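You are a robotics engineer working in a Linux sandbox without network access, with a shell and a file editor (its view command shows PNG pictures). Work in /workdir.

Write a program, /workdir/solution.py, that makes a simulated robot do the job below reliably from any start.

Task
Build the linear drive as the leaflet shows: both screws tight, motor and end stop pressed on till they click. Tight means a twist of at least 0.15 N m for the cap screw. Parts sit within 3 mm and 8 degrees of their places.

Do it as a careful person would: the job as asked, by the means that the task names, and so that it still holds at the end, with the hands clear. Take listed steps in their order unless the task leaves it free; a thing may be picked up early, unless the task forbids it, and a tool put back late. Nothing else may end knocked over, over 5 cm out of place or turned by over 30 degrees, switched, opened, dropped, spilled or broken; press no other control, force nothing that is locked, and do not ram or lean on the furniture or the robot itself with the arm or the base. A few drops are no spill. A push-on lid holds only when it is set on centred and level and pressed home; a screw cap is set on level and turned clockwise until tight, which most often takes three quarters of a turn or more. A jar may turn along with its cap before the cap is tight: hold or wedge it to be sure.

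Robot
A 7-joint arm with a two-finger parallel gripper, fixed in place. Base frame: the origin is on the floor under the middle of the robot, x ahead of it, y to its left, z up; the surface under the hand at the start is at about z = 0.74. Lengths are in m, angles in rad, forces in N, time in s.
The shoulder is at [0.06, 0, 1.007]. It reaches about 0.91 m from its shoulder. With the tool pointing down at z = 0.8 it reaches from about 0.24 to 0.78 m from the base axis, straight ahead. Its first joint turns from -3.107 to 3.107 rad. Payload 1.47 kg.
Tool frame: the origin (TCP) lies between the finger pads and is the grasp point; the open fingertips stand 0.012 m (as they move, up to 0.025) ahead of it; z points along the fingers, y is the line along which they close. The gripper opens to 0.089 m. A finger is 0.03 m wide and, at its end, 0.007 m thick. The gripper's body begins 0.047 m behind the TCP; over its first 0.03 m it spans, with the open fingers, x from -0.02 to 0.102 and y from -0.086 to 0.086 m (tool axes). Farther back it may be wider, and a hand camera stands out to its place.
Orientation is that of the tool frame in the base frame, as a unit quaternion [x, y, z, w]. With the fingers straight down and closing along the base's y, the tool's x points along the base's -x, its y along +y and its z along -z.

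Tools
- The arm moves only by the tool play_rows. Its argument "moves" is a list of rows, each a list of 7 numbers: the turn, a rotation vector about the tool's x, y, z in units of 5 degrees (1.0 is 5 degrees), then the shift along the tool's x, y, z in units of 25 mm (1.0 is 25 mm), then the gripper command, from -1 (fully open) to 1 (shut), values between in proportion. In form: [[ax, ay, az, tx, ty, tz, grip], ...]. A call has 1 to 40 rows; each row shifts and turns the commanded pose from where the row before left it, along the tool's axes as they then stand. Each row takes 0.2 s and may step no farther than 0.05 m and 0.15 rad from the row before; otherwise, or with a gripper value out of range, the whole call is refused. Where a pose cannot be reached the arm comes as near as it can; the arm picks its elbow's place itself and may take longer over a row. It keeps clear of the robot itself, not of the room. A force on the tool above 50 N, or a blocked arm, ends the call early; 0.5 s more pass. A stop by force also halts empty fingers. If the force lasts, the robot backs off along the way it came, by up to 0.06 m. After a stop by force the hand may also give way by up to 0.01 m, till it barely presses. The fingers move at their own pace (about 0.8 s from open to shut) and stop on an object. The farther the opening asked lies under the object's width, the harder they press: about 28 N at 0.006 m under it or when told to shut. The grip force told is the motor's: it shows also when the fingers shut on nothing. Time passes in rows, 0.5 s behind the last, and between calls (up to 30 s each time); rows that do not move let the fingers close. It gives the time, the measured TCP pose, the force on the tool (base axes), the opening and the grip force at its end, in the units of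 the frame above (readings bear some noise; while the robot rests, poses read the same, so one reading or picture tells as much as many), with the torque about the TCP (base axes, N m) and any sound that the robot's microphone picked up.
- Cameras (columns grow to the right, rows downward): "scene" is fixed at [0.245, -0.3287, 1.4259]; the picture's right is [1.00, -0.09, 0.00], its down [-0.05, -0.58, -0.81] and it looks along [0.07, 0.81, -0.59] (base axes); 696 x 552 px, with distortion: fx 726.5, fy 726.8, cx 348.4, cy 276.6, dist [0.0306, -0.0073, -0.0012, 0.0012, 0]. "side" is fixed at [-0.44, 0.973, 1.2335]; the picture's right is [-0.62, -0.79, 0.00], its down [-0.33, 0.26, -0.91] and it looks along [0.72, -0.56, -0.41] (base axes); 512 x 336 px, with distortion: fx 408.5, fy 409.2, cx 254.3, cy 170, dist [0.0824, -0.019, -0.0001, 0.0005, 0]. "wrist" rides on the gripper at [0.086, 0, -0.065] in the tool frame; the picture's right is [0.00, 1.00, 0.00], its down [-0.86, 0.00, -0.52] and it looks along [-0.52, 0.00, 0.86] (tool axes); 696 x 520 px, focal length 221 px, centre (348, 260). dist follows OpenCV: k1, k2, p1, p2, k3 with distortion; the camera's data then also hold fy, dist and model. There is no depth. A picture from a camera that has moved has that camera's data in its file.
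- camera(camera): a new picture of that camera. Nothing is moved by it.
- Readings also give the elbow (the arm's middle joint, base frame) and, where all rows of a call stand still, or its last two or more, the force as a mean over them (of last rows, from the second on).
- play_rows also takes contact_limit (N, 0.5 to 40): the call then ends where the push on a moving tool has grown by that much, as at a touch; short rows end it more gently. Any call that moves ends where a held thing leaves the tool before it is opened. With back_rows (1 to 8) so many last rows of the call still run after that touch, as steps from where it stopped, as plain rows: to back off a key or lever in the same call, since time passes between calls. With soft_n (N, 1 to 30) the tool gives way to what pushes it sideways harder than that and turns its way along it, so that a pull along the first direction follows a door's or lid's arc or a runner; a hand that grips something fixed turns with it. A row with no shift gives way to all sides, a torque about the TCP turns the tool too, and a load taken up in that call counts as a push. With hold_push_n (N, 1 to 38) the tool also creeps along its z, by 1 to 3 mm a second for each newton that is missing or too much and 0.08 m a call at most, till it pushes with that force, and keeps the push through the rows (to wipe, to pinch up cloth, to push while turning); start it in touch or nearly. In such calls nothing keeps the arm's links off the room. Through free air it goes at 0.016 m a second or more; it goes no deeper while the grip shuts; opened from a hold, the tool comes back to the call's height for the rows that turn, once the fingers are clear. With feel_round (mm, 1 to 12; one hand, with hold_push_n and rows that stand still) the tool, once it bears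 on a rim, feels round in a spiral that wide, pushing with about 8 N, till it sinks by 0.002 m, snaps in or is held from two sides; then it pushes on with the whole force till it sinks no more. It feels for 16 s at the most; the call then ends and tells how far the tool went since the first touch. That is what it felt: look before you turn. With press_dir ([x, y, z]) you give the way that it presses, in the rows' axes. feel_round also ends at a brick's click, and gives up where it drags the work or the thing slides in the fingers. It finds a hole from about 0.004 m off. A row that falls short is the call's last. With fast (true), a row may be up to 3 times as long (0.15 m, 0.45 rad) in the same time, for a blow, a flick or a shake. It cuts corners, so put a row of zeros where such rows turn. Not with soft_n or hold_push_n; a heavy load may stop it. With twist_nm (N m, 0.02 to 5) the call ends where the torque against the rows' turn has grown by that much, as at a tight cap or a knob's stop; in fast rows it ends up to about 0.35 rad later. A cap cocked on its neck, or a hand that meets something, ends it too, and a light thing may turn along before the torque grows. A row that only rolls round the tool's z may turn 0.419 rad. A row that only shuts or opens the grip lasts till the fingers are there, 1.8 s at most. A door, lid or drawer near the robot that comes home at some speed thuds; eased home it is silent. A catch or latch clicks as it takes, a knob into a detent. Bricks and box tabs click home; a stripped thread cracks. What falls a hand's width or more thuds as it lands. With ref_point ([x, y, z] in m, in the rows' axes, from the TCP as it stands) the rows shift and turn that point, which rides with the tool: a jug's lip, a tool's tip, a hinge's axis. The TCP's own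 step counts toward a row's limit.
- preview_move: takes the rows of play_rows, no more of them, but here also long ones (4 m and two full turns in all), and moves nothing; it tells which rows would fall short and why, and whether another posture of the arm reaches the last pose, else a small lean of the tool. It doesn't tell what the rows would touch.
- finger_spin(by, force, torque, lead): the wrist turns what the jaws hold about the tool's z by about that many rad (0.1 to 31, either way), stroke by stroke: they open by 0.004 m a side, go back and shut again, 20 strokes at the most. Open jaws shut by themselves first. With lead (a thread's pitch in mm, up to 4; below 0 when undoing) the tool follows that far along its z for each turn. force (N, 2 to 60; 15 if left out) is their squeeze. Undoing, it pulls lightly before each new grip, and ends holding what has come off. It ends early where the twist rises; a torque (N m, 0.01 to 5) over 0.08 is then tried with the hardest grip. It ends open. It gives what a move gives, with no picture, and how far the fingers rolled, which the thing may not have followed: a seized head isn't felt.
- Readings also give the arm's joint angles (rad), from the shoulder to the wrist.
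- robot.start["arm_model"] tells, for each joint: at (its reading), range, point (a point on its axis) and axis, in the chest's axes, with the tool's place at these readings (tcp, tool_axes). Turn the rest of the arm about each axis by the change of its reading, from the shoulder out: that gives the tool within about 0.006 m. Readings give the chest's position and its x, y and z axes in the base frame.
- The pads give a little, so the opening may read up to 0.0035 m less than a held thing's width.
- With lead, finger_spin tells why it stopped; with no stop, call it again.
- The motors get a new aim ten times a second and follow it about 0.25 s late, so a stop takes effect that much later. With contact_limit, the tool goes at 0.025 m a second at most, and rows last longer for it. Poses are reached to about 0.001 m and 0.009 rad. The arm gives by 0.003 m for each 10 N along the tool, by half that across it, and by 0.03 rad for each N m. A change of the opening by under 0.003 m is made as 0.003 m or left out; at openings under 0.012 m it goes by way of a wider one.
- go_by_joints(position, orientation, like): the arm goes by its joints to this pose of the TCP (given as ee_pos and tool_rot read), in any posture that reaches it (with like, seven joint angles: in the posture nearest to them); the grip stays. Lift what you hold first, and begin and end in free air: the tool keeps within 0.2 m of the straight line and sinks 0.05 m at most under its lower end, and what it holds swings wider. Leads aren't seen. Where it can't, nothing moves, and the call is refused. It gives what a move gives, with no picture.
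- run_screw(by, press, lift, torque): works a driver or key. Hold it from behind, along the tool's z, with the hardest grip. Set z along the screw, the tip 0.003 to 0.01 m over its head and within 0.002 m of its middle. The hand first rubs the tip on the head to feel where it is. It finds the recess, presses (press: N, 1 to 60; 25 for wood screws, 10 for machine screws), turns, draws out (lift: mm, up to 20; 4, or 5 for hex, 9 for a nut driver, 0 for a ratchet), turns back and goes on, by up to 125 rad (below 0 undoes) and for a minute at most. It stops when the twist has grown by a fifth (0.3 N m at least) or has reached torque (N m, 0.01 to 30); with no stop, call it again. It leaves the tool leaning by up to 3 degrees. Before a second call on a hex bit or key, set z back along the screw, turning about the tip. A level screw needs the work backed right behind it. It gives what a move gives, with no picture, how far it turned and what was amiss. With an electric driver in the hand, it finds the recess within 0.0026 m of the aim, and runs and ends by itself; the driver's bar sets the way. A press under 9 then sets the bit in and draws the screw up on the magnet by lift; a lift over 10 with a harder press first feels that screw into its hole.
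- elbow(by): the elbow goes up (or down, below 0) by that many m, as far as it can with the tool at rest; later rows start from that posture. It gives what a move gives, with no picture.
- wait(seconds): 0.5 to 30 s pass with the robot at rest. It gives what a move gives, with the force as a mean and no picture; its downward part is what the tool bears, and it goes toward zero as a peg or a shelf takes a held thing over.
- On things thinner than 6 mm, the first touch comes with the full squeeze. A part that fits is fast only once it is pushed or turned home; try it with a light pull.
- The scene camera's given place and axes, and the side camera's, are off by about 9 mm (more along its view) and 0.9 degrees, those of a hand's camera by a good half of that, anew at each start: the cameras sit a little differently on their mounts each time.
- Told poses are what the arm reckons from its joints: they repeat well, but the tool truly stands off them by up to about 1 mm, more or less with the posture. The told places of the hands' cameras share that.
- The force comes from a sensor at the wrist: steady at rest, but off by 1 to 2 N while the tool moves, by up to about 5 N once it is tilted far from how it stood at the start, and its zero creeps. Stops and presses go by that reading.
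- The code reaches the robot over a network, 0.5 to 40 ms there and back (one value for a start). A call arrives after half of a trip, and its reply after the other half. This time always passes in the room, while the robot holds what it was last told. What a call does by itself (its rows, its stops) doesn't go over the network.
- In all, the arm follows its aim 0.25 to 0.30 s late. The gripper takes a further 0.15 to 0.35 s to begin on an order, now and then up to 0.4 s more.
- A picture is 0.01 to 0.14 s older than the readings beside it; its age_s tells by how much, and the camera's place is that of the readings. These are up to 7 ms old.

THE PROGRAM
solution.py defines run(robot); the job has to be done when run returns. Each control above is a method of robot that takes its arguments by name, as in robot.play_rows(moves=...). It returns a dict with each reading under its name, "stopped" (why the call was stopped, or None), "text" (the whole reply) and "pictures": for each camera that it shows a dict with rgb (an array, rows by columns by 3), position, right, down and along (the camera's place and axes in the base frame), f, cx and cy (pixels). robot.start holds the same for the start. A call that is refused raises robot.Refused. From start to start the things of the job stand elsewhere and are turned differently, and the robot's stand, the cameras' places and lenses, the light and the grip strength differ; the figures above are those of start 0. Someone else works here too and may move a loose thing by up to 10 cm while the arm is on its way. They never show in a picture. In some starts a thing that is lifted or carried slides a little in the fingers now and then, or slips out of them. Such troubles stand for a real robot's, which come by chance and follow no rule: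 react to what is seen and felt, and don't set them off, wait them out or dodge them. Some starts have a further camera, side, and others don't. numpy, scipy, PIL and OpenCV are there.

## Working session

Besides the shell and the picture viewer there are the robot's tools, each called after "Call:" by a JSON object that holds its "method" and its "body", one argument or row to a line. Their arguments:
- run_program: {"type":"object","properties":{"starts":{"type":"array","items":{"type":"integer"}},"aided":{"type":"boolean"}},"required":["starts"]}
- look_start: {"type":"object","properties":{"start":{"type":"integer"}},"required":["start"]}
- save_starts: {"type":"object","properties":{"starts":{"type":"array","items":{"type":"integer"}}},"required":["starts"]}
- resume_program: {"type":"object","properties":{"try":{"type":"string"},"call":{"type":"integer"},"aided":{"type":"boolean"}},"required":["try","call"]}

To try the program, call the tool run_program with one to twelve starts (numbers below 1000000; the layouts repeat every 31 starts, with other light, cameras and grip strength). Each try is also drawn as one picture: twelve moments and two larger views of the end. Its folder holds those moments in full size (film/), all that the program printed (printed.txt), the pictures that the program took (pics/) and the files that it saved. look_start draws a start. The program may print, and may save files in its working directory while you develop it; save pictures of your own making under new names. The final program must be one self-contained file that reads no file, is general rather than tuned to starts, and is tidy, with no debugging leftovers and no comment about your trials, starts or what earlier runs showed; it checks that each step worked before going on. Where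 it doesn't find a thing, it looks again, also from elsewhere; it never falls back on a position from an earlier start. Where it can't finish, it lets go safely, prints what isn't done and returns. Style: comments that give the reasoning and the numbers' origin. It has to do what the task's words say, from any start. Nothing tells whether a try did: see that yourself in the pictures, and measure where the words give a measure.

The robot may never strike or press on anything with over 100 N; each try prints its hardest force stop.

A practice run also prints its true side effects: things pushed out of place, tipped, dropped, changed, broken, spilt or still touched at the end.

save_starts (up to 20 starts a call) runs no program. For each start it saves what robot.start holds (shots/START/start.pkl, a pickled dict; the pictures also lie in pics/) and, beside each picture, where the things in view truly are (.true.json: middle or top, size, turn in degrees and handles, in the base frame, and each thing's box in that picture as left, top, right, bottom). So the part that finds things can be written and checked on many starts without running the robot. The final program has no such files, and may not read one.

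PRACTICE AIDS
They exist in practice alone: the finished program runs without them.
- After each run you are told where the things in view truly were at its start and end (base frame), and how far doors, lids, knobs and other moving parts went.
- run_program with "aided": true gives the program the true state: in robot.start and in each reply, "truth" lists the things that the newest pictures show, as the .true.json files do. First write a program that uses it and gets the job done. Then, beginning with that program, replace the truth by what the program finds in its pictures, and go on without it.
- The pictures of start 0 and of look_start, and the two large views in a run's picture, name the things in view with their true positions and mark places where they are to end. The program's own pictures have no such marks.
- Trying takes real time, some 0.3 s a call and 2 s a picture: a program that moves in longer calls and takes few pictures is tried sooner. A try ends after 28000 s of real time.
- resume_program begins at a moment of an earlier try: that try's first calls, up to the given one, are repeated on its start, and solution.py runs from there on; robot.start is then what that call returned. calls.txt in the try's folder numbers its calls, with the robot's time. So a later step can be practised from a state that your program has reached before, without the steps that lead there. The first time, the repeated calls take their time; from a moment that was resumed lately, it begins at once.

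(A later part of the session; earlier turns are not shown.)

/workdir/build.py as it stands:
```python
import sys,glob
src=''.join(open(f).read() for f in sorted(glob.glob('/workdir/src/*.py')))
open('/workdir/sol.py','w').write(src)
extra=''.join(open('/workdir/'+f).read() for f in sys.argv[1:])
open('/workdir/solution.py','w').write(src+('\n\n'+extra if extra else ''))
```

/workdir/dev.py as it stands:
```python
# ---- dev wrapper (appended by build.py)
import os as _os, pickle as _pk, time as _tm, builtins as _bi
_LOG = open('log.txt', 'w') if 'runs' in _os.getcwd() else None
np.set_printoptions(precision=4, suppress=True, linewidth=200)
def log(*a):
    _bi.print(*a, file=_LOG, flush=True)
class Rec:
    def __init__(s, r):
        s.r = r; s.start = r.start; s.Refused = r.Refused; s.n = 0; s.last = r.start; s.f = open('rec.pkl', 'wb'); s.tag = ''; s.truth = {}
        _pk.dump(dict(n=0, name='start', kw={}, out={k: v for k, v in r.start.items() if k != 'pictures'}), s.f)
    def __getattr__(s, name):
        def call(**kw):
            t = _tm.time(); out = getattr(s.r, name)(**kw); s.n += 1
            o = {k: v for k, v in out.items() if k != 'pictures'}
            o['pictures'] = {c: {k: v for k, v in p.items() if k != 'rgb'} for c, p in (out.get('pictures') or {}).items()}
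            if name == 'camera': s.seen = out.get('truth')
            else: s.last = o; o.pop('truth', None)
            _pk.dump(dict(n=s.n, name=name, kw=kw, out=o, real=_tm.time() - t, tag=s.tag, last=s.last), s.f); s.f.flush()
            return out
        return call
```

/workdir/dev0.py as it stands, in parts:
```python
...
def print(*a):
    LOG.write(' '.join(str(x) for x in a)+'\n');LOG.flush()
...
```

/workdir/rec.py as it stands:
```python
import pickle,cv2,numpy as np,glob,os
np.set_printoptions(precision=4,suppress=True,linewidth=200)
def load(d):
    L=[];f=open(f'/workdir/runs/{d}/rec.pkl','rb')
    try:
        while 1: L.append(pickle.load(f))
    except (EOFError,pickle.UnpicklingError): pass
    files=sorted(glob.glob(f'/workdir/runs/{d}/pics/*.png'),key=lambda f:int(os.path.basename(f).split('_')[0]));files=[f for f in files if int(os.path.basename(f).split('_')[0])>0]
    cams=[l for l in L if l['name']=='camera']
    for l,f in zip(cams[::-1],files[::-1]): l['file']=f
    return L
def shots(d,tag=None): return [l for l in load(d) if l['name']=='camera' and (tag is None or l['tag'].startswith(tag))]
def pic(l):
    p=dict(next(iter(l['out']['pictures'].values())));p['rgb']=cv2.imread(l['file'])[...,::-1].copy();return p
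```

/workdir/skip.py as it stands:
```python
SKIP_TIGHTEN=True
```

Call:
{"method": "run_program", "body": {
  "starts": [3,5,9,10,12,15,16,17,18,19],
  "aided": true
}}

```text
start 3: the program ran to its end; ended at 347 s after 269 calls; force stops 0; side effects: drive spindle is still touched; picture: runs/023_start3/film.png
truly, at the start (base frame, m): small black ball bearing middle [0.425, 0.203, 0.745], turned -124.0 degrees; white gear wheel middle [0.121, 0.593, 0.751], turned 140.0 degrees; brass pinion middle [0.239, 0.476, 0.752], turned 145.0 degrees; short threaded spindle middle [0.566, 0.339, 0.835], turned -45.0 degrees; blue housing cover middle [0.331, 0.612, 0.748], turned 142.0 degrees; large orange ball bearing middle [0.171, 0.434, 0.746], turned 8.0 degrees; red buffer ring middle [0.126, 0.377, 0.745], turned 35.0 degrees; bronze half nut middle [0.318, 0.287, 0.753], turned -129.0 degrees; bronze half nut middle [0.289, 0.387, 0.753], turned 108.0 degrees; green nut carriage middle [0.242, 0.335, 0.757], turned -127.0 degrees; cap screw middle [0.329, 0.164, 0.75], turned 169.0 degrees; cap screw middle [0.452, 0.051, 0.75], turned -74.0 degrees; yellow end stop middle [0.416, 0.291, 0.749], turned 150.0 degrees; black motor middle [0.449, 0.131, 0.778], turned -40.0 degrees; tee handled hex key middle [0.566, 0.205, 0.798], turned -45.0 degrees; gear housing middle [0.41, 0.41, 0.77], turned -45.0 degrees
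truly, at the end (base frame, m): small black ball bearing middle [0.396, 0.424, 0.756], turned -124.0 degrees; white gear wheel middle [0.397, 0.423, 0.773], turned 82.0 degrees; brass pinion middle [0.433, 0.386, 0.774], turned 101.0 degrees; short threaded spindle middle [0.398, 0.423, 0.864], turned -46.0 degrees; blue housing cover middle [0.331, 0.612, 0.748], turned 142.0 degrees; large orange ball bearing middle [0.171, 0.434, 0.746], turned 8.0 degrees; red buffer ring middle [0.126, 0.377, 0.745], turned 35.0 degrees; bronze half nut middle [0.318, 0.287, 0.753], turned -129.0 degrees; bronze half nut middle [0.289, 0.387, 0.753], turned 108.0 degrees; green nut carriage middle [0.242, 0.335, 0.757], turned -127.0 degrees; cap screw middle [0.329, 0.164, 0.75], turned 169.0 degrees; cap screw middle [0.452, 0.051, 0.75], turned -74.0 degrees; yellow end stop middle [0.416, 0.291, 0.749], turned 150.0 degrees; black motor middle [0.449, 0.131, 0.778], turned -40.0 degrees; gear housing middle [0.41, 0.41, 0.77], turned -45.0 degrees; tee handled hex key middle [0.566, 0.205, 0.798], turned -45.0 degrees
Stopped: the spindle won't go home. Not done: the spindle, the cover, the screws, the orange bearing, the ring, the half nuts, the carriage, the motor, the end stop

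start 5: the program ran to its end; ended at 255 s after 173 calls; force stops 0; side effects: none; picture: runs/023_start5/film.png
truly, at the start (base frame, m): small black ball bearing middle [0.195, 0.421, 0.745], turned 169.0 degrees; white gear wheel middle [0.101, 0.611, 0.751], turned -170.0 degrees; brass pinion middle [0.294, 0.373, 0.752], turned -26.0 degrees; short threaded spindle middle [0.495, 0.41, 0.835], turned -45.0 degrees; blue housing cover middle [0.196, 0.721, 0.748], turned -34.0 degrees; large orange ball bearing middle [0.02, 0.494, 0.746], turned -145.0 degrees; red buffer ring middle [0.201, 0.325, 0.745], turned 35.0 degrees; bronze half nut middle [0.192, 0.505, 0.753], turned -89.0 degrees; bronze half nut middle [0.529, 0.143, 0.753], turned 123.0 degrees; green nut carriage middle [0.341, 0.229, 0.757], turned -118.0 degrees; cap screw middle [0.451, 0.544, 0.75], turned 34.0 degrees; cap screw middle [0.334, 0.322, 0.75], turned -46.0 degrees; yellow end stop middle [0.075, 0.445, 0.749], turned 82.0 degrees; black motor middle [0.366, 0.617, 0.778], turned 120.0 degrees; tee handled hex key middle [0.495, 0.276, 0.798], turned -45.0 degrees; gear housing middle [0.339, 0.481, 0.77], turned -45.0 degrees
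truly, at the end (base frame, m): small black ball bearing middle [0.326, 0.495, 0.756], turned -176.0 degrees; white gear wheel middle [0.326, 0.496, 0.773], turned 148.0 degrees; brass pinion middle [0.363, 0.457, 0.774], turned -10.0 degrees; short threaded spindle middle [0.495, 0.41, 0.84], turned -45.0 degrees; blue housing cover middle [0.196, 0.721, 0.748], turned -34.0 degrees; large orange ball bearing middle [0.02, 0.494, 0.746], turned -145.0 degrees; red buffer ring middle [0.201, 0.325, 0.745], turned 35.0 degrees; bronze half nut middle [0.192, 0.505, 0.753], turned -89.0 degrees; bronze half nut middle [0.529, 0.143, 0.753], turned 123.0 degrees; green nut carriage middle [0.341, 0.229, 0.757], turned -118.0 degrees; cap screw middle [0.451, 0.544, 0.75], turned 34.0 degrees; cap screw middle [0.334, 0.322, 0.75], turned -46.0 degrees; yellow end stop middle [0.075, 0.445, 0.749], turned 82.0 degrees; black motor middle [0.366, 0.617, 0.778], turned 120.0 degrees; tee handled hex key middle [0.495, 0.276, 0.798], turned -45.0 degrees; gear housing middle [0.34, 0.481, 0.77], turned -45.0 degrees
Stopped: stopped in row 5: the held thing left the tool; the commanded pose is now the measured one. Not done: the spindle, the cover, the screws, the orange bearing, the ring, the half nuts, the carriage, the motor, the end stop

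start 9: the program ran to its end; ended at 849 s after 592 calls; force stops 0; side effects: none; picture: runs/023_start9/film.png
truly, at the start (base frame, m): small black ball bearing middle [0.005, 0.576, 0.745], turned -107.0 degrees; white gear wheel middle [0.09, 0.624, 0.751], turned -148.0 degrees; brass pinion middle [0.287, 0.287, 0.752], turned -178.0 degrees; short threaded spindle middle [0.495, 0.41, 0.835], turned -45.0 degrees; blue housing cover middle [0.193, 0.728, 0.748], turned -51.0 degrees; large orange ball bearing middle [0.141, 0.508, 0.746], turned 126.0 degrees; red buffer ring middle [0.356, 0.61, 0.745], turned -161.0 degrees; bronze half nut middle [0.179, 0.321, 0.753], turned -59.0 degrees; bronze half nut middle [0.201, 0.538, 0.753], turned 171.0 degrees; green nut carriage middle [0.382, 0.144, 0.757], turned 177.0 degrees; cap screw middle [0.145, 0.386, 0.75], turned -67.0 degrees; cap screw middle [0.675, 0.368, 0.75], turned -112.0 degrees; yellow end stop middle [0.25, 0.422, 0.749], turned 74.0 degrees; black motor middle [0.595, 0.413, 0.778], turned -2.0 degrees
truly, at the end (base frame, m): small black ball bearing middle [0.325, 0.495, 0.756], turned -108.0 degrees; white gear wheel middle [0.325, 0.495, 0.773], turned -156.0 degrees; brass pinion middle [0.362, 0.458, 0.774], turned -145.0 degrees; short threaded spindle middle [0.325, 0.495, 0.841], turned -33.0 degrees; blue housing cover middle [0.339, 0.481, 0.795], turned -46.0 degrees; large orange ball bearing middle [0.325, 0.495, 0.802], turned 140.0 degrees; red buffer ring middle [0.325, 0.495, 0.813], turned 169.0 degrees; bronze half nut middle [0.331, 0.501, 0.831], turned 44.0 degrees; bronze half nut middle [0.32, 0.49, 0.831], turned -135.0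 degrees; green nut carriage middle [0.325, 0.495, 0.835], turned 138.0 degrees; cap screw middle [0.273, 0.496, 0.797], turned -90.0 degrees; cap screw middle [0.406, 0.466, 0.797], turned -47.0 degrees; yellow end stop middle [0.325, 0.495, 0.928], turned 89.0 degrees; black motor middle [0.362, 0.457, 0.815], turned 40.0 degrees; gear housing middle [0.339, 0.481, 0.77], turned -45.0 degrees; tee handled hex key middle [0.496, 0.274, 0.798], turned -45.0 degrees
The linear drive is built.

start 10: the program ran to its end; ended at 42 s after 34 calls; force stops 0; side effects: none; picture: runs/023_start10/film.png
truly, at the start (base frame, m): small black ball bearing middle [0.268, 0.376, 0.745], turned -62.0 degrees; white gear wheel middle [0.122, 0.537, 0.751], turned 111.0 degrees; brass pinion middle [0.116, 0.388, 0.752], turned 155.0 degrees; short threaded spindle middle [0.53, 0.375, 0.835], turned -45.0 degrees; blue housing cover middle [0.24, 0.686, 0.748], turned 146.0 degrees; large orange ball bearing middle [0.187, 0.359, 0.746], turned -76.0 degrees; red buffer ring middle [0.0, 0.594, 0.745], turned -46.0 degrees; bronze half nut middle [0.45, 0.122, 0.753], turned 138.0 degrees; bronze half nut middle [0.535, 0.545, 0.753], turned 45.0 degrees; green nut carriage middle [0.216, 0.447, 0.757], turned -124.0 degrees; cap screw middle [0.349, 0.208, 0.75], turned -23.0 degrees; cap screw middle [0.424, 0.189, 0.75], turned 4.0 degrees; yellow end stop middle [0.321, 0.245, 0.749], turned 39.0 degrees; black motor middle [0.426, 0.32, 0.778], turned -82.0 degrees; gear housing middle [0.375, 0.445, 0.77], turned -45.0 degrees; tee handled hex key middle [0.53, 0.24, 0.798], turned -45.0 degrees
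truly, at the end (base frame, m): small black ball bearing middle [0.268, 0.376, 0.745], turned -62.0 degrees; white gear wheel middle [0.122, 0.537, 0.751], turned 111.0 degrees; brass pinion middle [0.116, 0.388, 0.752], turned 155.0 degrees; short threaded spindle middle [0.53, 0.375, 0.835], turned -45.0 degrees; blue housing cover middle [0.24, 0.686, 0.748], turned 146.0 degrees; large orange ball bearing middle [0.187, 0.359, 0.746], turned -76.0 degrees; red buffer ring middle [0.0, 0.594, 0.745], turned -46.0 degrees; bronze half nut middle [0.45, 0.122, 0.753], turned 138.0 degrees; bronze half nut middle [0.535, 0.545, 0.753], turned 45.0 degrees; green nut carriage middle [0.216, 0.447, 0.757], turned -124.0 degrees; cap screw middle [0.349, 0.208, 0.75], turned -23.0 degrees; cap screw middle [0.424, 0.189, 0.75], turned 4.0 degrees; yellow end stop middle [0.321, 0.245, 0.749], turned 39.0 degrees; black motor middle [0.426, 0.32, 0.778], turned -82.0 degrees; gear housing middle [0.375, 0.445, 0.77], turned -45.0 degrees
Stopped: the half nut is nowhere to be seen. Not done: finding the parts, the black bearing, the gears, the spindle, the cover, the screws, the orange bearing, the ring, the half nuts, the carriage, the motor, the end stop

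start 12: the program ran to its end; ended at 44 s after 34 calls; force stops 0; side effects: none; picture: runs/023_start12/film.png
truly, at the start (base frame, m): small black ball bearing middle [0.02, 0.475, 0.745], turned -14.0 degrees; white gear wheel middle [0.01, 0.639, 0.751], turned 175.0 degrees; brass pinion middle [0.236, 0.67, 0.752], turned 16.0 degrees; short threaded spindle middle [0.46, 0.445, 0.835], turned -45.0 degrees; blue housing cover middle [0.17, 0.758, 0.748], turned 44.0 degrees; large orange ball bearing middle [0.134, 0.623, 0.746], turned -72.0 degrees; red buffer ring middle [0.208, 0.283, 0.745], turned 77.0 degrees; bronze half nut middle [0.29, 0.269, 0.753], turned -40.0 degrees; bronze half nut middle [0.261, 0.354, 0.753], turned 174.0 degrees; green nut carriage middle [0.207, 0.395, 0.757], turned 75.0 degrees; cap screw middle [0.564, 0.528, 0.75], turned 47.0 degrees; cap screw middle [0.589, 0.577, 0.75], turned -18.0 degrees; yellow end stop middle [0.367, 0.193, 0.749], turned -66.0 degrees; black motor middle [0.49, 0.175, 0.778], turned -108.0 degrees; gear housing middle [0.304, 0.516, 0.77], turned -45.0 degrees
truly, at the end (base frame, m): small black ball bearing middle [0.02, 0.475, 0.745], turned -14.0 degrees; white gear wheel middle [0.01, 0.639, 0.751], turned 175.0 degrees; brass pinion middle [0.236, 0.67, 0.752], turned 16.0 degrees; short threaded spindle middle [0.46, 0.445, 0.835], turned -45.0 degrees; blue housing cover middle [0.17, 0.758, 0.748], turned 44.0 degrees; large orange ball bearing middle [0.134, 0.623, 0.746], turned -72.0 degrees; red buffer ring middle [0.208, 0.283, 0.745], turned 77.0 degrees; bronze half nut middle [0.29, 0.269, 0.753], turned -40.0 degrees; bronze half nut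 middle [0.261, 0.354, 0.753], turned 174.0 degrees; green nut carriage middle [0.207, 0.395, 0.757], turned 75.0 degrees; cap screw middle [0.564, 0.528, 0.75], turned 47.0 degrees; cap screw middle [0.589, 0.577, 0.75], turned -18.0 degrees; yellow end stop middle [0.367, 0.193, 0.749], turned -66.0 degrees; black motor middle [0.49, 0.175, 0.778], turned -108.0 degrees; gear housing middle [0.304, 0.516, 0.77], turned -45.0 degrees; leaflet middle [0.384, 0.838, 0.873], turned -51.0 degrees
Stopped: the end stop is nowhere to be seen. Not done: finding the parts, the black bearing, the gears, the spindle, the cover, the screws, the orange bearing, the ring, the half nuts, the carriage, the motor, the end stop

start 15: the program ran to its end; ended at 43 s after 34 calls; force stops 0; side effects: none; picture: runs/023_start15/film.png
truly, at the start (base frame, m): small black ball bearing middle [0.154, 0.687, 0.745], turned 62.0 degrees; white gear wheel middle [0.183, 0.473, 0.751], turned -69.0 degrees; brass pinion middle [0.351, 0.212, 0.752], turned -136.0 degrees; short threaded spindle middle [0.53, 0.375, 0.835], turned -45.0 degrees; blue housing cover middle [0.316, 0.634, 0.748], turned -17.0 degrees; large orange ball bearing middle [0.293, 0.294, 0.746], turned 22.0 degrees; red buffer ring middle [0.087, 0.608, 0.745], turned 176.0 degrees; bronze half nut middle [0.214, 0.283, 0.753], turned -7.0 degrees; bronze half nut middle [0.442, 0.295, 0.753], turned 71.0 degrees; green nut carriage middle [0.509, 0.523, 0.757], turned -157.0 degrees; cap screw middle [0.566, 0.481, 0.75], turned 5.0 degrees; cap screw middle [0.369, 0.156, 0.75], turned 5.0 degrees; yellow end stop middle [0.46, 0.081, 0.749], turned -112.0 degrees; black motor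 middle [0.582, 0.272, 0.778], turned -95.0 degrees; gear housing middle [0.375, 0.445, 0.77], turned -45.0 degrees; tee handled hex key middle [0.53, 0.24, 0.798], turned -45.0 degrees
truly, at the end (base frame, m): small black ball bearing middle [0.154, 0.687, 0.745], turned 62.0 degrees; white gear wheel middle [0.183, 0.473, 0.751], turned -69.0 degrees; brass pinion middle [0.351, 0.212, 0.752], turned -136.0 degrees; short threaded spindle middle [0.53, 0.375, 0.835], turned -45.0 degrees; blue housing cover middle [0.316, 0.634, 0.748], turned -17.0 degrees; large orange ball bearing middle [0.293, 0.294, 0.746], turned 22.0 degrees; red buffer ring middle [0.087, 0.608, 0.745], turned 176.0 degrees; bronze half nut middle [0.214, 0.283, 0.753], turned -7.0 degrees; bronze half nut middle [0.442, 0.295, 0.753], turned 71.0 degrees; green nut carriage middle [0.509, 0.523, 0.757], turned -157.0 degrees; cap screw middle [0.566, 0.481, 0.75], turned 5.0 degrees; cap screw middle [0.369, 0.156, 0.75], turned 5.0 degrees; yellow end stop middle [0.46, 0.081, 0.749], turned -112.0 degrees; black motor middle [0.582, 0.272, 0.778], turned -95.0 degrees; gear housing middle [0.375, 0.445, 0.77], turned -45.0 degrees
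Stopped: the motor is nowhere to be seen. Not done: finding the parts, the black bearing, the gears, the spindle, the cover, the screws, the orange bearing, the ring, the half nuts, the carriage, the motor, the end stop

start 16: the program ran to its end; ended at 465 s after 351 calls; force stops 0; side effects: drive screw0 is still touched; picture: runs/023_start16/film.png
truly, at the start (base frame, m): small black ball bearing middle [0.286, 0.383, 0.745], turned -132.0 degrees; white gear wheel middle [0.179, 0.567, 0.751], turned -63.0 degrees; brass pinion middle [0.455, 0.601, 0.752], turned 114.0 degrees; short threaded spindle middle [0.566, 0.41, 0.835], turned -45.0 degrees; blue housing cover middle [0.314, 0.681, 0.748], turned -72.0 degrees; large orange ball bearing middle [0.05, 0.547, 0.746], turned -43.0 degrees; red buffer ring middle [0.154, 0.454, 0.745], turned -62.0 degrees; bronze half nut middle [0.399, 0.268, 0.753], turned -111.0 degrees; bronze half nut middle [0.318, 0.324, 0.753], turned 92.0 degrees; green nut carriage middle [0.517, 0.524, 0.757], turned -85.0 degrees; cap screw middle [0.246, 0.425, 0.75], turned -166.0 degrees; cap screw middle [0.453, 0.143, 0.75], turned -103.0 degrees; yellow end stop middle [0.493, 0.356, 0.749], turned -91.0 degrees; black motor middle [0.609, 0.551, 0.778], turned 28.0 degrees
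truly, at the end (base frame, m): small black ball bearing middle [0.396, 0.495, 0.756], turned -102.0 degrees; white gear wheel middle [0.396, 0.495, 0.773], turned -61.0 degrees; brass pinion middle [0.434, 0.458, 0.774], turned 27.0 degrees; short threaded spindle middle [0.396, 0.495, 0.841], turned 3.0 degrees; blue housing cover middle [0.411, 0.481, 0.795], turned -45.0 degrees; large orange ball bearing middle [0.05, 0.547, 0.746], turned -43.0 degrees; red buffer ring middle [0.154, 0.454, 0.745], turned -62.0 degrees; bronze half nut middle [0.399, 0.268, 0.753], turned -111.0 degrees; bronze half nut middle [0.318, 0.324, 0.753], turned 92.0 degrees; green nut carriage middle [0.517, 0.524, 0.757], turned -85.0 degrees; cap screw middle [0.478, 0.467, 0.8], turned 165.0 degrees; cap screw middle [0.453, 0.143, 0.75], turned -103.0 degrees; yellow end stop middle [0.493, 0.356, 0.749], turned -91.0 degrees; black motor middle [0.609, 0.551, 0.778], turned 28.0 degrees; gear housing middle [0.41, 0.481, 0.77], turned -45.0 degrees; tee handled hex key middle [0.566, 0.276, 0.798], turned -45.0 degrees
Stopped: the screw won't go home. Not done: the screws, the orange bearing, the ring, the half nuts, the carriage, the motor, the end stop

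start 17: the program ran to its end; ended at 855 s after 590 calls; force stops 0; side effects: none; picture: runs/023_start17/film.png
truly, at the start (base frame, m): small black ball bearing middle [0.587, 0.331, 0.745], turned -106.0 degrees; white gear wheel middle [0.383, 0.49, 0.751], turned -109.0 degrees; brass pinion middle [0.687, 0.194, 0.752], turned 49.0 degrees; short threaded spindle middle [0.59, 0.04, 0.835], turned -90.0 degrees; blue housing cover middle [0.634, 0.547, 0.748], turned -117.0 degrees; large orange ball bearing middle [0.659, 0.283, 0.746], turned -33.0 degrees; red buffer ring middle [0.357, -0.039, 0.745], turned -171.0 degrees; bronze half nut middle [0.645, 0.008, 0.753], turned 117.0 degrees; bronze half nut middle [0.379, 0.283, 0.753], turned 105.0 degrees; green nut carriage middle [0.417, 0.115, 0.757], turned -26.0 degrees; cap screw middle [0.679, 0.101, 0.75], turned 21.0 degrees; cap screw middle [0.647, 0.118, 0.75], turned 107.0 degrees; yellow end stop middle [0.669, -0.136, 0.749], turned 123.0 degrees; black motor middle [0.412, 0.194, 0.778], turned 147.0 degrees; gear housing middle [0.53, 0.2, 0.77], turned -90.0 degrees
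truly, at the end (base frame, m): small black ball bearing middle [0.53, 0.22, 0.756], turned -91.0 degrees; white gear wheel middle [0.53, 0.22, 0.773], turned -116.0 degrees; brass pinion middle [0.53, 0.168, 0.774], turned 76.0 degrees; short threaded spindle middle [0.529, 0.22, 0.842], turned -55.0 degrees; blue housing cover middle [0.53, 0.201, 0.795], turned -90.0 degrees; large orange ball bearing middle [0.529, 0.221, 0.802], turned -64.0 degrees; red buffer ring middle [0.529, 0.221, 0.813], turned -96.0 degrees; bronze half nut middle [0.537, 0.22, 0.831], turned -1.0 degrees; bronze half nut middle [0.522, 0.22, 0.831], turned -180.0 degrees; green nut carriage middle [0.529, 0.221, 0.835], turned 88.0 degrees; cap screw middle [0.493, 0.257, 0.797], turned 22.0 degrees; cap screw middle [0.567, 0.143, 0.797], turned 107.0 degrees; yellow end stop middle [0.528, 0.22, 0.929], turned 124.0 degrees; black motor middle [0.53, 0.168, 0.815], turned 131.0 degrees; gear housing middle [0.53, 0.2, 0.77], turned -90.0 degrees; tee handled hex key middle [0.495, -0.056, 0.798], turned -91.0 degrees
The linear drive is built.

start 18: the program ran to its end; ended at 747 s after 545 calls; force stops 0; side effects: half nut0 on the floor; picture: runs/023_start18/film.png
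truly, at the start (base frame, m): small black ball bearing middle [0.35, 0.606, 0.745], turned -53.0 degrees; white gear wheel middle [-0.094, 0.675, 0.751], turned 139.0 degrees; brass pinion middle [0.197, 0.463, 0.752], turned -65.0 degrees; short threaded spindle middle [0.424, 0.481, 0.835], turned -45.0 degrees; blue housing cover middle [0.178, 0.752, 0.748], turned 160.0 degrees; large orange ball bearing middle [0.017, 0.684, 0.746], turned 14.0 degrees; red buffer ring middle [0.296, 0.4, 0.745], turned 171.0 degrees; bronze half nut middle [0.034, 0.469, 0.753], turned -150.0 degrees; bronze half nut middle [0.105, 0.402, 0.753], turned 59.0 degrees; green nut carriage middle [0.104, 0.529, 0.757], turned -179.0 degrees; cap screw middle [0.554, 0.582, 0.75], turned 40.0 degrees; cap screw middle [0.498, 0.554, 0.75], turned 153.0 degrees; yellow end stop middle [0.55, 0.457, 0.749], turned 151.0 degrees; black motor middle [0.208, 0.321, 0.778], turned -134.0 degrees; gear housing middle [0.269, 0.552, 0.77], turned -45.0 degrees; tee handled hex key middle [0.424, 0.346, 0.798], turned -45.0 degrees
truly, at the end (base frame, m): small black ball bearing middle [0.255, 0.565, 0.756], turned -68.0 degrees; white gear wheel middle [0.255, 0.565, 0.773], turned 96.0 degrees; brass pinion middle [0.292, 0.528, 0.774], turned -58.0 degrees; short threaded spindle middle [0.255, 0.565, 0.841], turned -23.0 degrees; blue housing cover middle [0.269, 0.551, 0.795], turned -45.0 degrees; large orange ball bearing middle [0.255, 0.565, 0.802], turned -33.0 degrees; red buffer ring middle [0.255, 0.565, 0.813], turned -174.0 degrees; bronze half nut middle [-0.133, 0.421, 0.332], turned -162.0 degrees; bronze half nut middle [0.105, 0.402, 0.753], turned 59.0 degrees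; green nut carriage middle [0.104, 0.529, 0.757], turned -179.0 degrees; cap screw middle [0.203, 0.565, 0.797], turned 76.0 degrees; cap screw middle [0.336, 0.536, 0.797], turned -167.0 degrees; yellow end stop middle [0.55, 0.457, 0.749], turned 151.0 degrees; black motor middle [0.208, 0.321, 0.778], turned -134.0 degrees; gear housing middle [0.269, 0.551, 0.77], turned -45.0 degrees
Stopped: stopped in row 10: the held thing left the tool; the commanded pose is now the measured one. Not done: the half nuts, the carriage, the motor, the end stop

start 19: the program ran to its end; ended at 205 s after 157 calls; force stops 0; side effects: none; picture: runs/023_start19/film.png
truly, at the start (base frame, m): small black ball bearing middle [0.446, 0.515, 0.745], turned -68.0 degrees; white gear wheel middle [0.606, 0.484, 0.751], turned -105.0 degrees; brass pinion middle [0.46, 0.207, 0.752], turned 48.0 degrees; short threaded spindle middle [0.69, 0.04, 0.835], turned -90.0 degrees; blue housing cover middle [0.754, 0.406, 0.748], turned -86.0 degrees; large orange ball bearing middle [0.585, 0.369, 0.746], turned -172.0 degrees; red buffer ring middle [0.489, 0.082, 0.745], turned -171.0 degrees; bronze half nut middle [0.44, -0.085, 0.753], turned 40.0 degrees; bronze half nut middle [0.453, -0.157, 0.753], turned -152.0 degrees; green nut carriage middle [0.538, 0.276, 0.757], turned 14.0 degrees; cap screw middle [0.416, 0.137, 0.75], turned -132.0 degrees; cap screw middle [0.539, -0.154, 0.75], turned -16.0 degrees; yellow end stop middle [0.774, 0.171, 0.749], turned 164.0 degrees; black motor middle [0.428, 0.001, 0.778], turned -8.0 degrees; gear housing middle [0.63, 0.2, 0.77], turned -90.0 degrees; tee handled hex key middle [0.595, -0.055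, 0.798], turned -90.0 degrees
truly, at the end (base frame, m): small black ball bearing middle [0.63, 0.22, 0.756], turned -127.0 degrees; white gear wheel middle [0.606, 0.484, 0.751], turned -105.0 degrees; brass pinion middle [0.46, 0.207, 0.752], turned 48.0 degrees; short threaded spindle middle [0.69, 0.04, 0.835], turned -90.0 degrees; blue housing cover middle [0.754, 0.406, 0.748], turned -86.0 degrees; large orange ball bearing middle [0.585, 0.369, 0.746], turned -172.0 degrees; red buffer ring middle [0.489, 0.082, 0.745], turned -171.0 degrees; bronze half nut middle [0.44, -0.085, 0.753], turned 40.0 degrees; bronze half nut middle [0.453, -0.157, 0.753], turned -152.0 degrees; green nut carriage middle [0.538, 0.276, 0.757], turned 14.0 degrees; cap screw middle [0.416, 0.137, 0.75], turned -132.0 degrees; cap screw middle [0.539, -0.154, 0.75], turned -16.0 degrees; yellow end stop middle [0.774, 0.171, 0.749], turned 164.0 degrees; black motor middle [0.428, 0.001, 0.778], turned -8.0 degrees; gear housing middle [0.63, 0.2, 0.77], turned -90.0 degrees; tee handled hex key middle [0.595, -0.055, 0.798], turned -90.0 degrees
Stopped: the black bearing won't go home. Not done: the black bearing, the gears, the spindle, the cover, the screws, the orange bearing, the ring, the half nuts, the carriage, the motor, the end stop
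```

```bash
cd /workdir
for s in 3 5 9 16 17 18 19; do echo == $s; grep -E "hold w|picked" runs/023_start$s/log.txt | awk '{print}' | python -c "
import sys,re
import numpy as np
ref=None
for l in sys.stdin:
    m=re.search(r'err \((\S+) (\S+) (\S+)\|(\S+) tilt (\S+)\)',l)
    if not m: continue
    v=np.array(list(map(float,m.groups())))
    if 'picked' in l: ref=v;continue
    if abs(v[:3]).max()>1.9 or v[4]>3: print(l.rstrip()[:110])
" | head -8; done; tail -12 runs/023_start5/log.txt | cut -c1-150;  tail -22 runs/023_start18/log.txt | cut -c1-150
```

```text
== 3
== 5
== 9
    226 328s hold w 0.0448 err (0.3 -0.0 2.0|-0 tilt 5) share 0.44 [ 0.2517 -0.      1.5846]
    250 369s hold w 0.0132 err (-0.9 -2.4 -0.5|0 tilt 1) share 0.65 [-3.1971  0.      1.4488]
== 16
    292 412s hold w 0.0112 err (-1.0 0.1 2.0|0 tilt 0) share 0.84 [ 2.5715 -0.      2.0967]
    308 428s hold w 0.0112 err (-0.3 -0.1 2.3|0 tilt 0) share 0.79 [ 0.7044 -0.      3.2926]
    315 434s hold w 0.0112 err (-0.1 0.0 2.1|0 tilt 1) share 0.78 [-0.1934 -0.      3.549 ]
    319 437s hold w 0.0116 err (-1.0 -0.4 2.3|0 tilt 0) share 0.82 [ 1.7045 -0.      3.2018]
    340 456s hold w 0.0116 err (-0.9 0.9 1.5|0 tilt 5) share 0.83 [ 1.1539 -0.      3.0924]
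== 17
    395 565s hold w 0.0456 err (2.0 -1.7 0.4|0 tilt 0) share 0.90 [ 0.054 -0.     0.17 ]
    578 838s hold w 0.0261 err (2.1 0.4 -0.5|0 tilt 0) share 0.40 [-14.5132  -0.      -4.7903]
== 18
== 19
    78 133s hold w 0.0280 err (-0.1 0.9 28.9|0 tilt 0) share 0.35 [9.1965 0.     9.1808]
    90 145s hold w 0.0280 err (0.5 1.9 9.4|0 tilt 0) share 0.49 [7.5264 0.     1.0766]
    96 150s hold w 0.0280 err (-1.3 0.3 8.2|0 tilt 0) share 0.47 [12.8939  0.     -3.9214]
    103 157s hold w 0.0280 err (0.5 1.0 8.5|0 tilt 0) share 0.50 [7.1974 0.     1.2666]
    110 163s hold w 0.0280 err (-0.8 1.4 8.5|0 tilt 0) share 0.48 [10.0176  0.     -1.7334]
    117 169s hold w 0.0280 err (0.2 0.3 9.2|0 tilt 0) share 0.58 [ 2.8321 -0.      7.0396]
    124 175s hold w 0.0280 err (-0.5 2.0 9.5|0 tilt 0) share 0.52 [6.0094 0.     2.9138]
    131 182s hold w 0.0280 err (-2.1 -0.2 9.3|0 tilt 0) share 0.37 [ 1.2361  0.     12.8198]
    144 219s hold w 0.0199 err (0.5 0.0 -0.5|-0 tilt 0) share 0.70 [ 0.2049 -0.     -0.411 ]
    align housing (0.8 0.0 -0.1|0 tilt 0) share 0.81 n 245
    150 228s inserted h 0.0 [-0.3 -1.   2.1]
    align housing (0.1 -0.0 -0.1|0 tilt 0) share 0.79 n 475
    inspect believed (0.1 1.0 0.0|-0 tilt 0) seen 0.77 (0.1 1.0 -0.2|-0 tilt 0)
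    align housing (-0.2 -0.3 -0.1|-0 tilt 0) share 0.90 n 536
    gear (0.1 -0.1 0.5|-0 tilt 0)
160 239s INSTALL spindle
  160 239s pick spindle [0.4949 0.4106 0.835 ] lean 0 yaw-bearing -133
   !! pick Trouble('stopped in row 5: the held thing left the tool; the commanded pose is now the measured one')
   !! install Trouble('stopped in row 5: the held thing left the tool; the commanded pose is now the measured one')
END 173 254.6 cpu 138.295759835
    480 651s hold w 0.0420 err (-0.9 0.2 -0.0|0 tilt 0) share 0.83 [-0.6804  0.      0.614 ]
    485 657s hold w 0.0420 err (0.0 0.9 -0.2|0 tilt 0) share 0.77 [-0.0565  0.     -0.0247]
    align cover (-0.1 0.8 -0.7|-1 tilt 0) share 0.81 n 250
    493 671s inserted h 4.9 [ 0.7 -0.3 -0.7]
    align cover (0.4 0.6 -0.7|0 tilt 0) share 0.70 n 368
    inspect believed (0.3 0.7 -4.0|0 tilt 3) seen 0.63 (1.2 0.4 -3.0|0 tilt 3)
497 679s INSTALL ring
  497 679s pick ring [0.2964 0.4021 0.745 ] lean -38 yaw-bearing -149
   picked w 0.0456 err (-0.2 -0.1 0.0|0 tilt 0) seen share 0.79 n 115
    514 701s hold w 0.0456 err (0.4 -0.6 -0.3|0 tilt 0) share 0.76 [-0.8507  0.      0.97  ]
    519 707s hold w 0.0456 err (0.8 0.3 0.6|0 tilt 0) share 0.84 [ 0.0296 -0.      0.0471]
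    align cover (1.3 0.0 -0.7|-0 tilt 0) share 0.81 n 188
    526 719s inserted h 0.2 [-0.2 -0.4  1.9]
    align cover (1.0 0.1 -0.7|-0 tilt 0) share 0.70 n 429
    inspect believed (1.0 0.4 -0.0|0 tilt 0) seen 0.69 (1.6 -0.1 -0.0|0 tilt 0)
530 727s INSTALL half nut
  530 727s pick half nut [0.0419 0.4742 0.753 ] lean -38 yaw-bearing -65
   picked w 0.0300 err (0.7 0.4 0.0|2 tilt 0) seen share 0.00 n 0
    544 744s hold w 0.0300 err (0.8 0.9 0.1|2 tilt 0) share 0.82 [-1.4773 -0.      1.9415]
   !! travel Trouble('stopped in row 10: the held thing left the tool; the commanded pose is now the measured one')
   !! install Trouble('stopped in row 10: the held thing left the tool; the commanded pose is now the measured one')
END 545 747.1 cpu 240.296636483
```

```bash
cd /workdir && sed -n '/INSTALL black/,$p' runs/023_start19/log.txt | cut -c1-130 | head -12; sed -n '/INSTALL spindle/,$p' runs/023_start3/log.txt | cut -c1-130 | head -9; grep -B3 'INSTALL spindle' runs/023_start3/log.txt;  sed -n '/INSTALL screw/,$p' runs/023_start16/log.txt | cut -c1-130 | head -12; for s in 10 12 15; do grep find runs/023_start$s/log.txt | tail -3; done
```

```text
54 99s INSTALL black bearing
  54 99s pick black bearing [0.446  0.5151 0.7455] lean 0 yaw-bearing 97
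   picked w 0.0349 err (-1.3 0.8 -0.5|0 tilt 0) seen share 0.63 n 178
    70 125s hold w 0.0349 err (-0.8 0.8 -0.9|0 tilt 0) share 0.61 [-0.454  -0.      0.2851]
    75 130s hold w 0.0349 err (-0.3 0.6 -0.1|0 tilt 0) share 0.66 [-1.0746 -0.      0.5966]
    align housing (-0.2 0.4 -0.1|0 tilt 0) share 0.73 n 208
    78 133s hold w 0.0280 err (-0.1 0.9 28.9|0 tilt 0) share 0.35 [9.1965 0.     9.1808]
    90 145s hold w 0.0280 err (0.5 1.9 9.4|0 tilt 0) share 0.49 [7.5264 0.     1.0766]
    96 150s hold w 0.0280 err (-1.3 0.3 8.2|0 tilt 0) share 0.47 [12.8939  0.     -3.9214]
    103 157s hold w 0.0280 err (0.5 1.0 8.5|0 tilt 0) share 0.50 [7.1974 0.     1.2666]
    110 163s hold w 0.0280 err (-0.8 1.4 8.5|0 tilt 0) share 0.48 [10.0176  0.     -1.7334]
    117 169s hold w 0.0280 err (0.2 0.3 9.2|0 tilt 0) share 0.58 [ 2.8321 -0.      7.0396]
156 237s INSTALL spindle
  156 237s pick spindle [0.5654 0.3402 0.835 ] lean 0 yaw-bearing -124
   picked w 0.0156 err (-0.7 1.2 0.0|0 tilt 0) seen share 0.64 n 77
    169 253s hold w 0.0156 err (-1.1 0.1 0.0|0 tilt 0) share 0.66 [-0.8248  0.      0.7028]
    174 259s hold w 0.0156 err (-1.1 0.9 0.1|0 tilt 0) share 0.62 [-0.8018  0.     -0.4342]
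    align housing (-0.2 0.4 -0.1|-0 tilt 0) share 0.85 n 278
    186 272s hold w 0.0156 err (-0.9 0.6 -0.6|0 tilt 0) share 0.69 [-0.6657  0.      3.8627]
    193 278s hold w 0.0156 err (-0.9 1.2 -0.3|0 tilt 0) share 0.67 [-0.3108  0.      1.5269]
    200 285s hold w 0.0156 err (-0.6 -0.0 -0.4|0 tilt 0) share 0.65 [-2.0167  0.      4.4071]
    inspect believed (-0.5 0.7 -0.0|-0 tilt 0) seen 0.78 (-0.2 1.0 -0.0|-0 tilt 0)
    align housing (-0.4 0.2 -0.1|-0 tilt 0) share 0.81 n 486
    gear (-0.9 0.3 0.5|0 tilt 0)
156 237s INSTALL spindle
251 363s INSTALL screw
  251 363s pick screw [0.2462 0.4256 0.7505] lean 0 yaw-bearing -21
   picked w 0.0116 err (-0.5 -0.7 0.5|0 tilt 1) seen share 0.63 n 50
    266 382s hold w 0.0116 err (-0.3 0.4 0.7|0 tilt 1) share 0.64 [ 0.4386 -0.     -0.6348]
    271 390s hold w 0.0116 err (-0.8 -0.2 1.0|0 tilt 0) share 0.73 [0.2269 0.     1.1268]
    align cover (-0.0 0.2 -0.7|0 tilt 0) share 0.79 n 211
    280 400s hold w 0.0116 err (-0.1 0.4 1.7|0 tilt 0) share 0.73 [ 0.8177 -0.      3.3021]
    287 407s hold w 0.0116 err (-0.0 0.3 1.9|0 tilt 0) share 0.84 [ 0.3735 -0.      3.0482]
    292 412s hold w 0.0112 err (-1.0 0.1 2.0|0 tilt 0) share 0.84 [ 2.5715 -0.      2.0967]
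    299 420s hold w 0.0116 err (-0.7 -0.4 1.8|0 tilt 0) share 0.89 [1.3386 0.     2.43  ]
    304 424s hold w 0.0116 err (-0.7 0.1 1.8|0 tilt 1) share 0.85 [-0.1153 -0.      3.7005]
    308 428s hold w 0.0112 err (-0.3 -0.1 2.3|0 tilt 0) share 0.79 [ 0.7044 -0.      3.2926]
   find black bearing 1.43 [0.2686 0.3764 0.7455] 3s
   find half nut 1.52 [0.5298 0.54   0.753 ] 5s
   find half nut 0.79 [0.4427 0.1346 0.753 ] 7s
   find ring 1.37 [0.2078 0.2807 0.745 ] 0s
   find carriage 1.27 [0.2062 0.3931 0.7567] 1s
   find end stop 0.82 [0.3661 0.1919 0.749 ] 1s
   find cover 1.67 [0.3162 0.6339 0.7477] 8s
   find gear 1.59 [0.183  0.4722 0.7515] 1s
   find motor 0.46 [0.5738 0.2811 0.778 ] 1s
```

```bash
cd /workdir && python - <<'E'
import rec,numpy as np
for d,a,b in (('023_start19',72,84),('023_start5',168,173),('023_start18',540,545)):
    print(d)
    for l in rec.load(d):
        if a<=l['n']<=b:
            o=l['out']
            if l['name']=='camera': print(l['n'],'camera');continue
            print(l['n'],l['name'],len(l['kw'].get('moves',[])),o['time_s'],o['ee_pos'],o['ft_force'],o['gripper_width'],o['finger_force'],o.get('heard'),(o['stopped'] or '')[:60])
print(rec.load('023_start18')[-1]['out']['text'])
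E
```

```text
023_start19
72 go_by_joints 0 128.3 [0.6296, 0.2211, 0.8702] [0.0, 0.4, -0.4] 0.0349 14.7 None 
73 play_rows 1 129.0 [0.6297, 0.2206, 0.8698] [0.1, 0.4, -0.3] 0.0349 14.4 None 
74 play_rows 3 130.2 [0.6297, 0.2206, 0.8378] [0.1, 0.3, -0.4] 0.0349 14.1 None 
75 camera
76 play_rows 11 132.2 [0.6301, 0.2213, 0.8068] [0.3, 0.3, 0.0] 0.028 0.2 None stopped in row 7: the held thing left the tool; the commande
77 play_rows 2 133.1 [0.6299, 0.2209, 0.8098] [0.2, 0.5, -0.1] 0.028 0.0 None 
78 camera
79 play_rows 2 134.2 [0.6299, 0.2209, 0.8096] [0.0, 0.4, -0.3] 0.028 0.1 None 
80 play_rows 2 135.1 [0.6315, 0.2218, 0.8096] [0.1, 0.3, -0.2] 0.028 0.1 None 
81 play_rows 2 136.0 [0.6299, 0.2209, 0.8099] [0.0, 0.2, -0.2] 0.028 0.0 None 
82 play_rows 2 136.9 [0.6299, 0.221, 0.8097] [0.2, 0.4, -0.1] 0.028 0.1 None 
83 play_rows 5 138.4 [0.6298, 0.221, 0.7906] [0.0, 0.4, 0.0] 0.028 0.0 None 
84 play_rows 2 139.4 [0.6312, 0.2206, 0.7908] [-0.1, 0.3, 0.0] 0.028 0.1 None 
023_start5
168 play_rows 2 248.3 [0.4952, 0.4094, 0.9576] [-0.3, -0.1, -0.3] 0.0265 0.2 None 
169 play_rows 2 249.2 [0.4954, 0.4087, 0.9568] [-0.2, -0.4, -0.4] 0.0265 0.0 None 
170 play_rows 10 251.8 [0.4948, 0.4086, 0.9118] [-0.2, -0.5, -0.4] 0.0265 0.1 None 
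171 play_rows 2 253.2 [0.4948, 0.4087, 0.912] [-0.2, -0.4, -0.5] 0.0155 18.6 None 
172 camera
173 play_rows 7 254.6 [0.4946, 0.4082, 0.9512] [-0.1, -0.5, -3.7] 0.0097 2.6 None stopped in row 5: the held thing left the tool; the commande
023_start18
540 play_rows 11 740.8 [0.0517, 0.4799, 0.7711] [-1.4, 0.1, -1.6] 0.0396 0.0 None 
541 play_rows 2 742.8 [0.0517, 0.4799, 0.7711] [-1.4, 0.0, -1.4] 0.03 27.3 None 
542 camera
543 play_rows 4 744.2 [0.0518, 0.4794, 0.8012] [-1.3, 0.1, -2.0] 0.03 27.2 None 
544 camera
545 play_rows 10 747.1 [0.0519, 0.4795, 1.051] [-1.3, 0.1, -1.8] 0.0208 0.1 thud stopped in row 10: the held thing left the tool; the command
time_s: 747.1
ee_pos: [0.0519, 0.4795, 1.051]
tool_rot: [0.911, 0.257, -0.311, 0.087]
ft_force: [-1.3, 0.1, -1.8]
ft_torque: [-0.08, -0.02, 0.06]
gripper_width: 0.0208
finger_force: 0.1
joint angles: [1.293, 0.356, 0.061, 1.396, 0.456, 1.847, 0.829]
elbow: [0.0979, 0.146, 1.2631]
joints allow a turn about the tool's z of: [2.269, -4.014]
chest position: [0.0001, 0.0001, 1.007]
chest axes: [[1.0, 0.0, 0.0], [0.0, 1.0, -0.0001], [0.0, 0.0001, 1.0]]
heard: thud
stopped in row 10: the held thing left the tool; the commanded pose is now the measured one
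```

View /workdir/runs/023_start18/film.png

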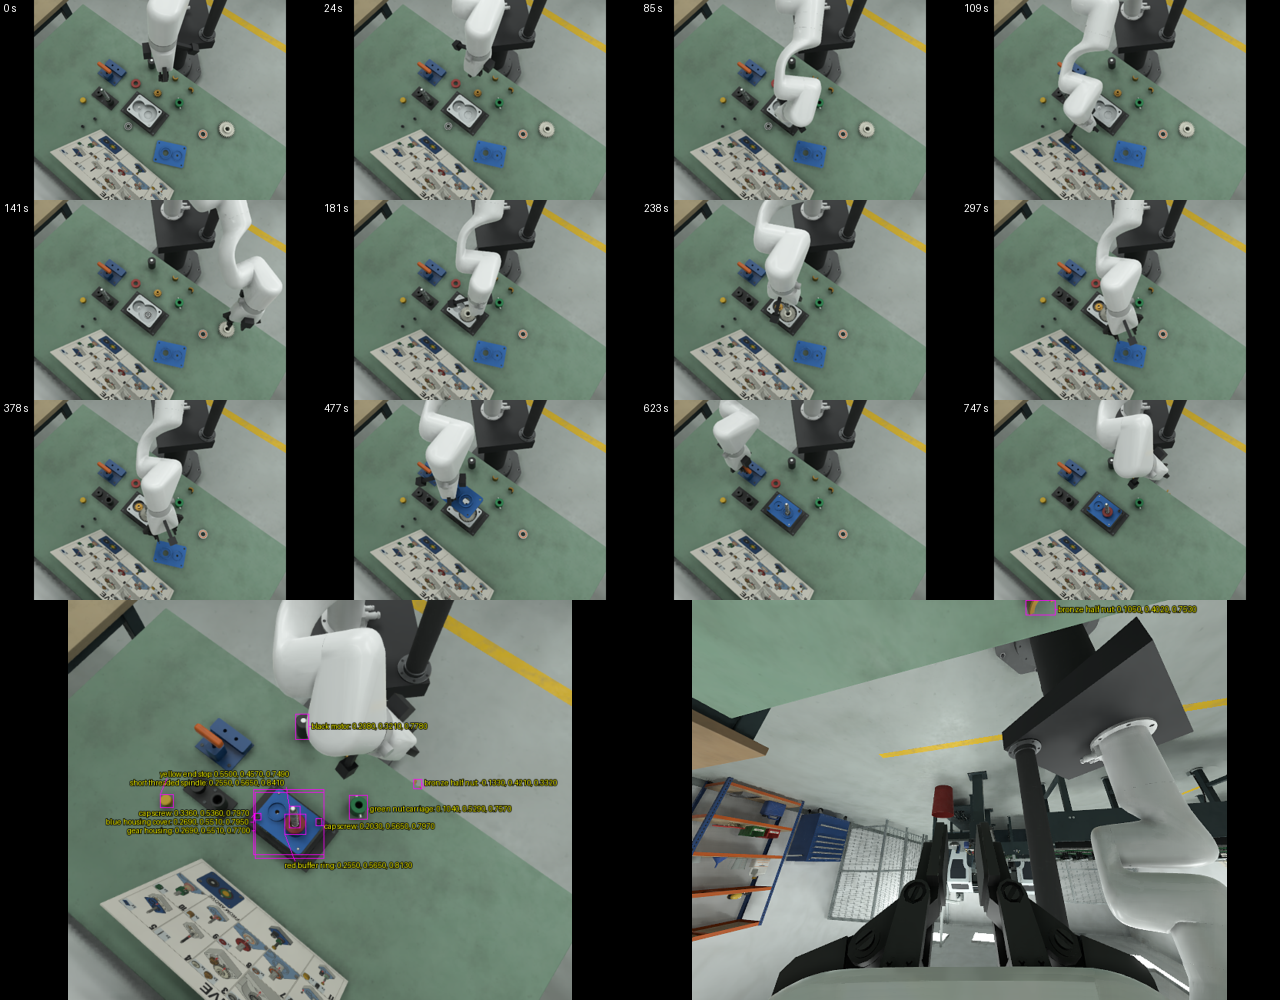

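```bash
cd /workdir && ls runs/023_start15/pics | head -8; cat runs/023_start15/pics/000_wrist.json | head -c 600; echo; python - <<'E'
import rec,numpy as np,glob
for d in sorted(glob.glob('runs/02[23]_*')):
    L=rec.load(d[5:]);F=[];prev=None
    for l in L[1:]:
        o=l['out']
        if 'finger_force' in o and o['finger_force']>3:
            if prev!=l['tag']: F.append([l['tag'][:4],o['finger_force'],o['finger_force']])
            prev=l['tag'];F[-1][2]=o['finger_force']
    print(d[5:],' '.join('%s %.0f/%.0f'%tuple(f) for f in F))
E
grep -h "!!" runs/02[23]*/log.txt | cut -c1-90 | sort | uniq -c
```

```text
000_scene.json
000_scene.png
000_side.json
000_side.png
000_wrist.json
000_wrist.png
005_wrist.json
005_wrist.png
{"position": [0.0919, 0.3159, 1.0869], "right": [0.0009, 1.0, -0.0021], "down": [0.856, 0.0003, 0.5171], "along": [0.5172, -0.0023, -0.856], "f": 220.8, "cx": 348.0, "cy": 260.0, "age_s": 0.041}
022_start0  20/20 blac 27/27 gear 28/28 pini 28/28 spin 20/19 cove 27/27 scre 28/29
022_start1  21/21 blac 16/17 gear 22/22 pini 24/24 spin 23/22 cove 22/22 scre 21/21
022_start2  23/22 blac 17/17 gear 22/22 pini 22/23 spin 23/23 cove 22/22 scre 21/20 oran 22/22 ring 16/17 half 17/13 carr 22/22 moto 22/22
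022_start4  21/21 blac 17/17 gear 21/22 pini 22/22 spin 23/23 cove 22/22 scre 21/19
023_start10  22/22
023_start12  22/23
023_start15  22/23
023_start16  20/20 blac 15/15 gear 19/19 pini 20/19 spin 21/21 cove 20/20 scre 12/15
023_start17  21/21 blac 27/27 gear 27/28 pini 27/28 spin 21/20 cove 28/28 scre 28/28 oran 27/27 ring 27/27 half 28/14 carr 27/28 moto 28/27 end  27/27
023_start18  22/23 blac 28/28 gear 26/27 pini 28/28 spin 19/19 cove 27/28 scre 28/28 oran 27/27 ring 27/28 half 27/27
023_start19  19/18 blac 15/14
023_start3  21/20 blac 18/18 gear 16/17 pini 17/17 spin 18/19
023_start5  20/20 blac 24/24 gear 27/28 pini 28/28 spin 19/19
023_start9  23/23 blac 27/27 gear 26/27 pini 28/28 spin 28/28 cove 27/28 scre 28/28 oran 28/27 ring 22/22 half 25/13 carr 28/28 moto 28/27 end  28/28
      1    !! check_hold Trouble('the motor has shifted in the fingers')
      1    !! insert Trouble("stopped in row 2: the force on the tool changed by as much as was as
      1    !! insert Trouble("stopped in row 4: the force on the tool changed by as much as was as
      1    !! insert Trouble("the black bearing won't go home")
      1    !! insert Trouble("the key won't go home")
      1    !! insert Trouble("the screw won't go home")
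      1    !! insert Trouble("the spindle won't go home")
      1    !! insert Trouble('the motor has shifted in the fingers')
      1    !! install Trouble("stopped in row 2: the force on the tool changed by as much as was a
      1    !! install Trouble("stopped in row 4: the force on the tool changed by as much as was a
      1    !! install Trouble("the black bearing won't go home")
      1    !! install Trouble("the screw won't go home")
      1    !! install Trouble("the spindle won't go home")
      1    !! install Trouble('stopped in row 10: the held thing left the tool; the commanded pose
      1    !! install Trouble('stopped in row 5: the held thing left the tool; the commanded pose 
      1    !! install Trouble('the motor has shifted in the fingers')
      6    !! pick Lost('the fingers met something on their way to the cover')
      1    !! pick Trouble('stopped in row 5: the held thing left the tool; the commanded pose is 
      6    !! shift Lost('the fingers met something on their way to the cover')
      1    !! survey Trouble('the end stop is nowhere to be seen')
      1    !! survey Trouble('the half nut is nowhere to be seen')
      1    !! survey Trouble('the motor is nowhere to be seen')
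      1    !! travel Trouble('stopped in row 10: the held thing left the tool; the commanded pose 
```

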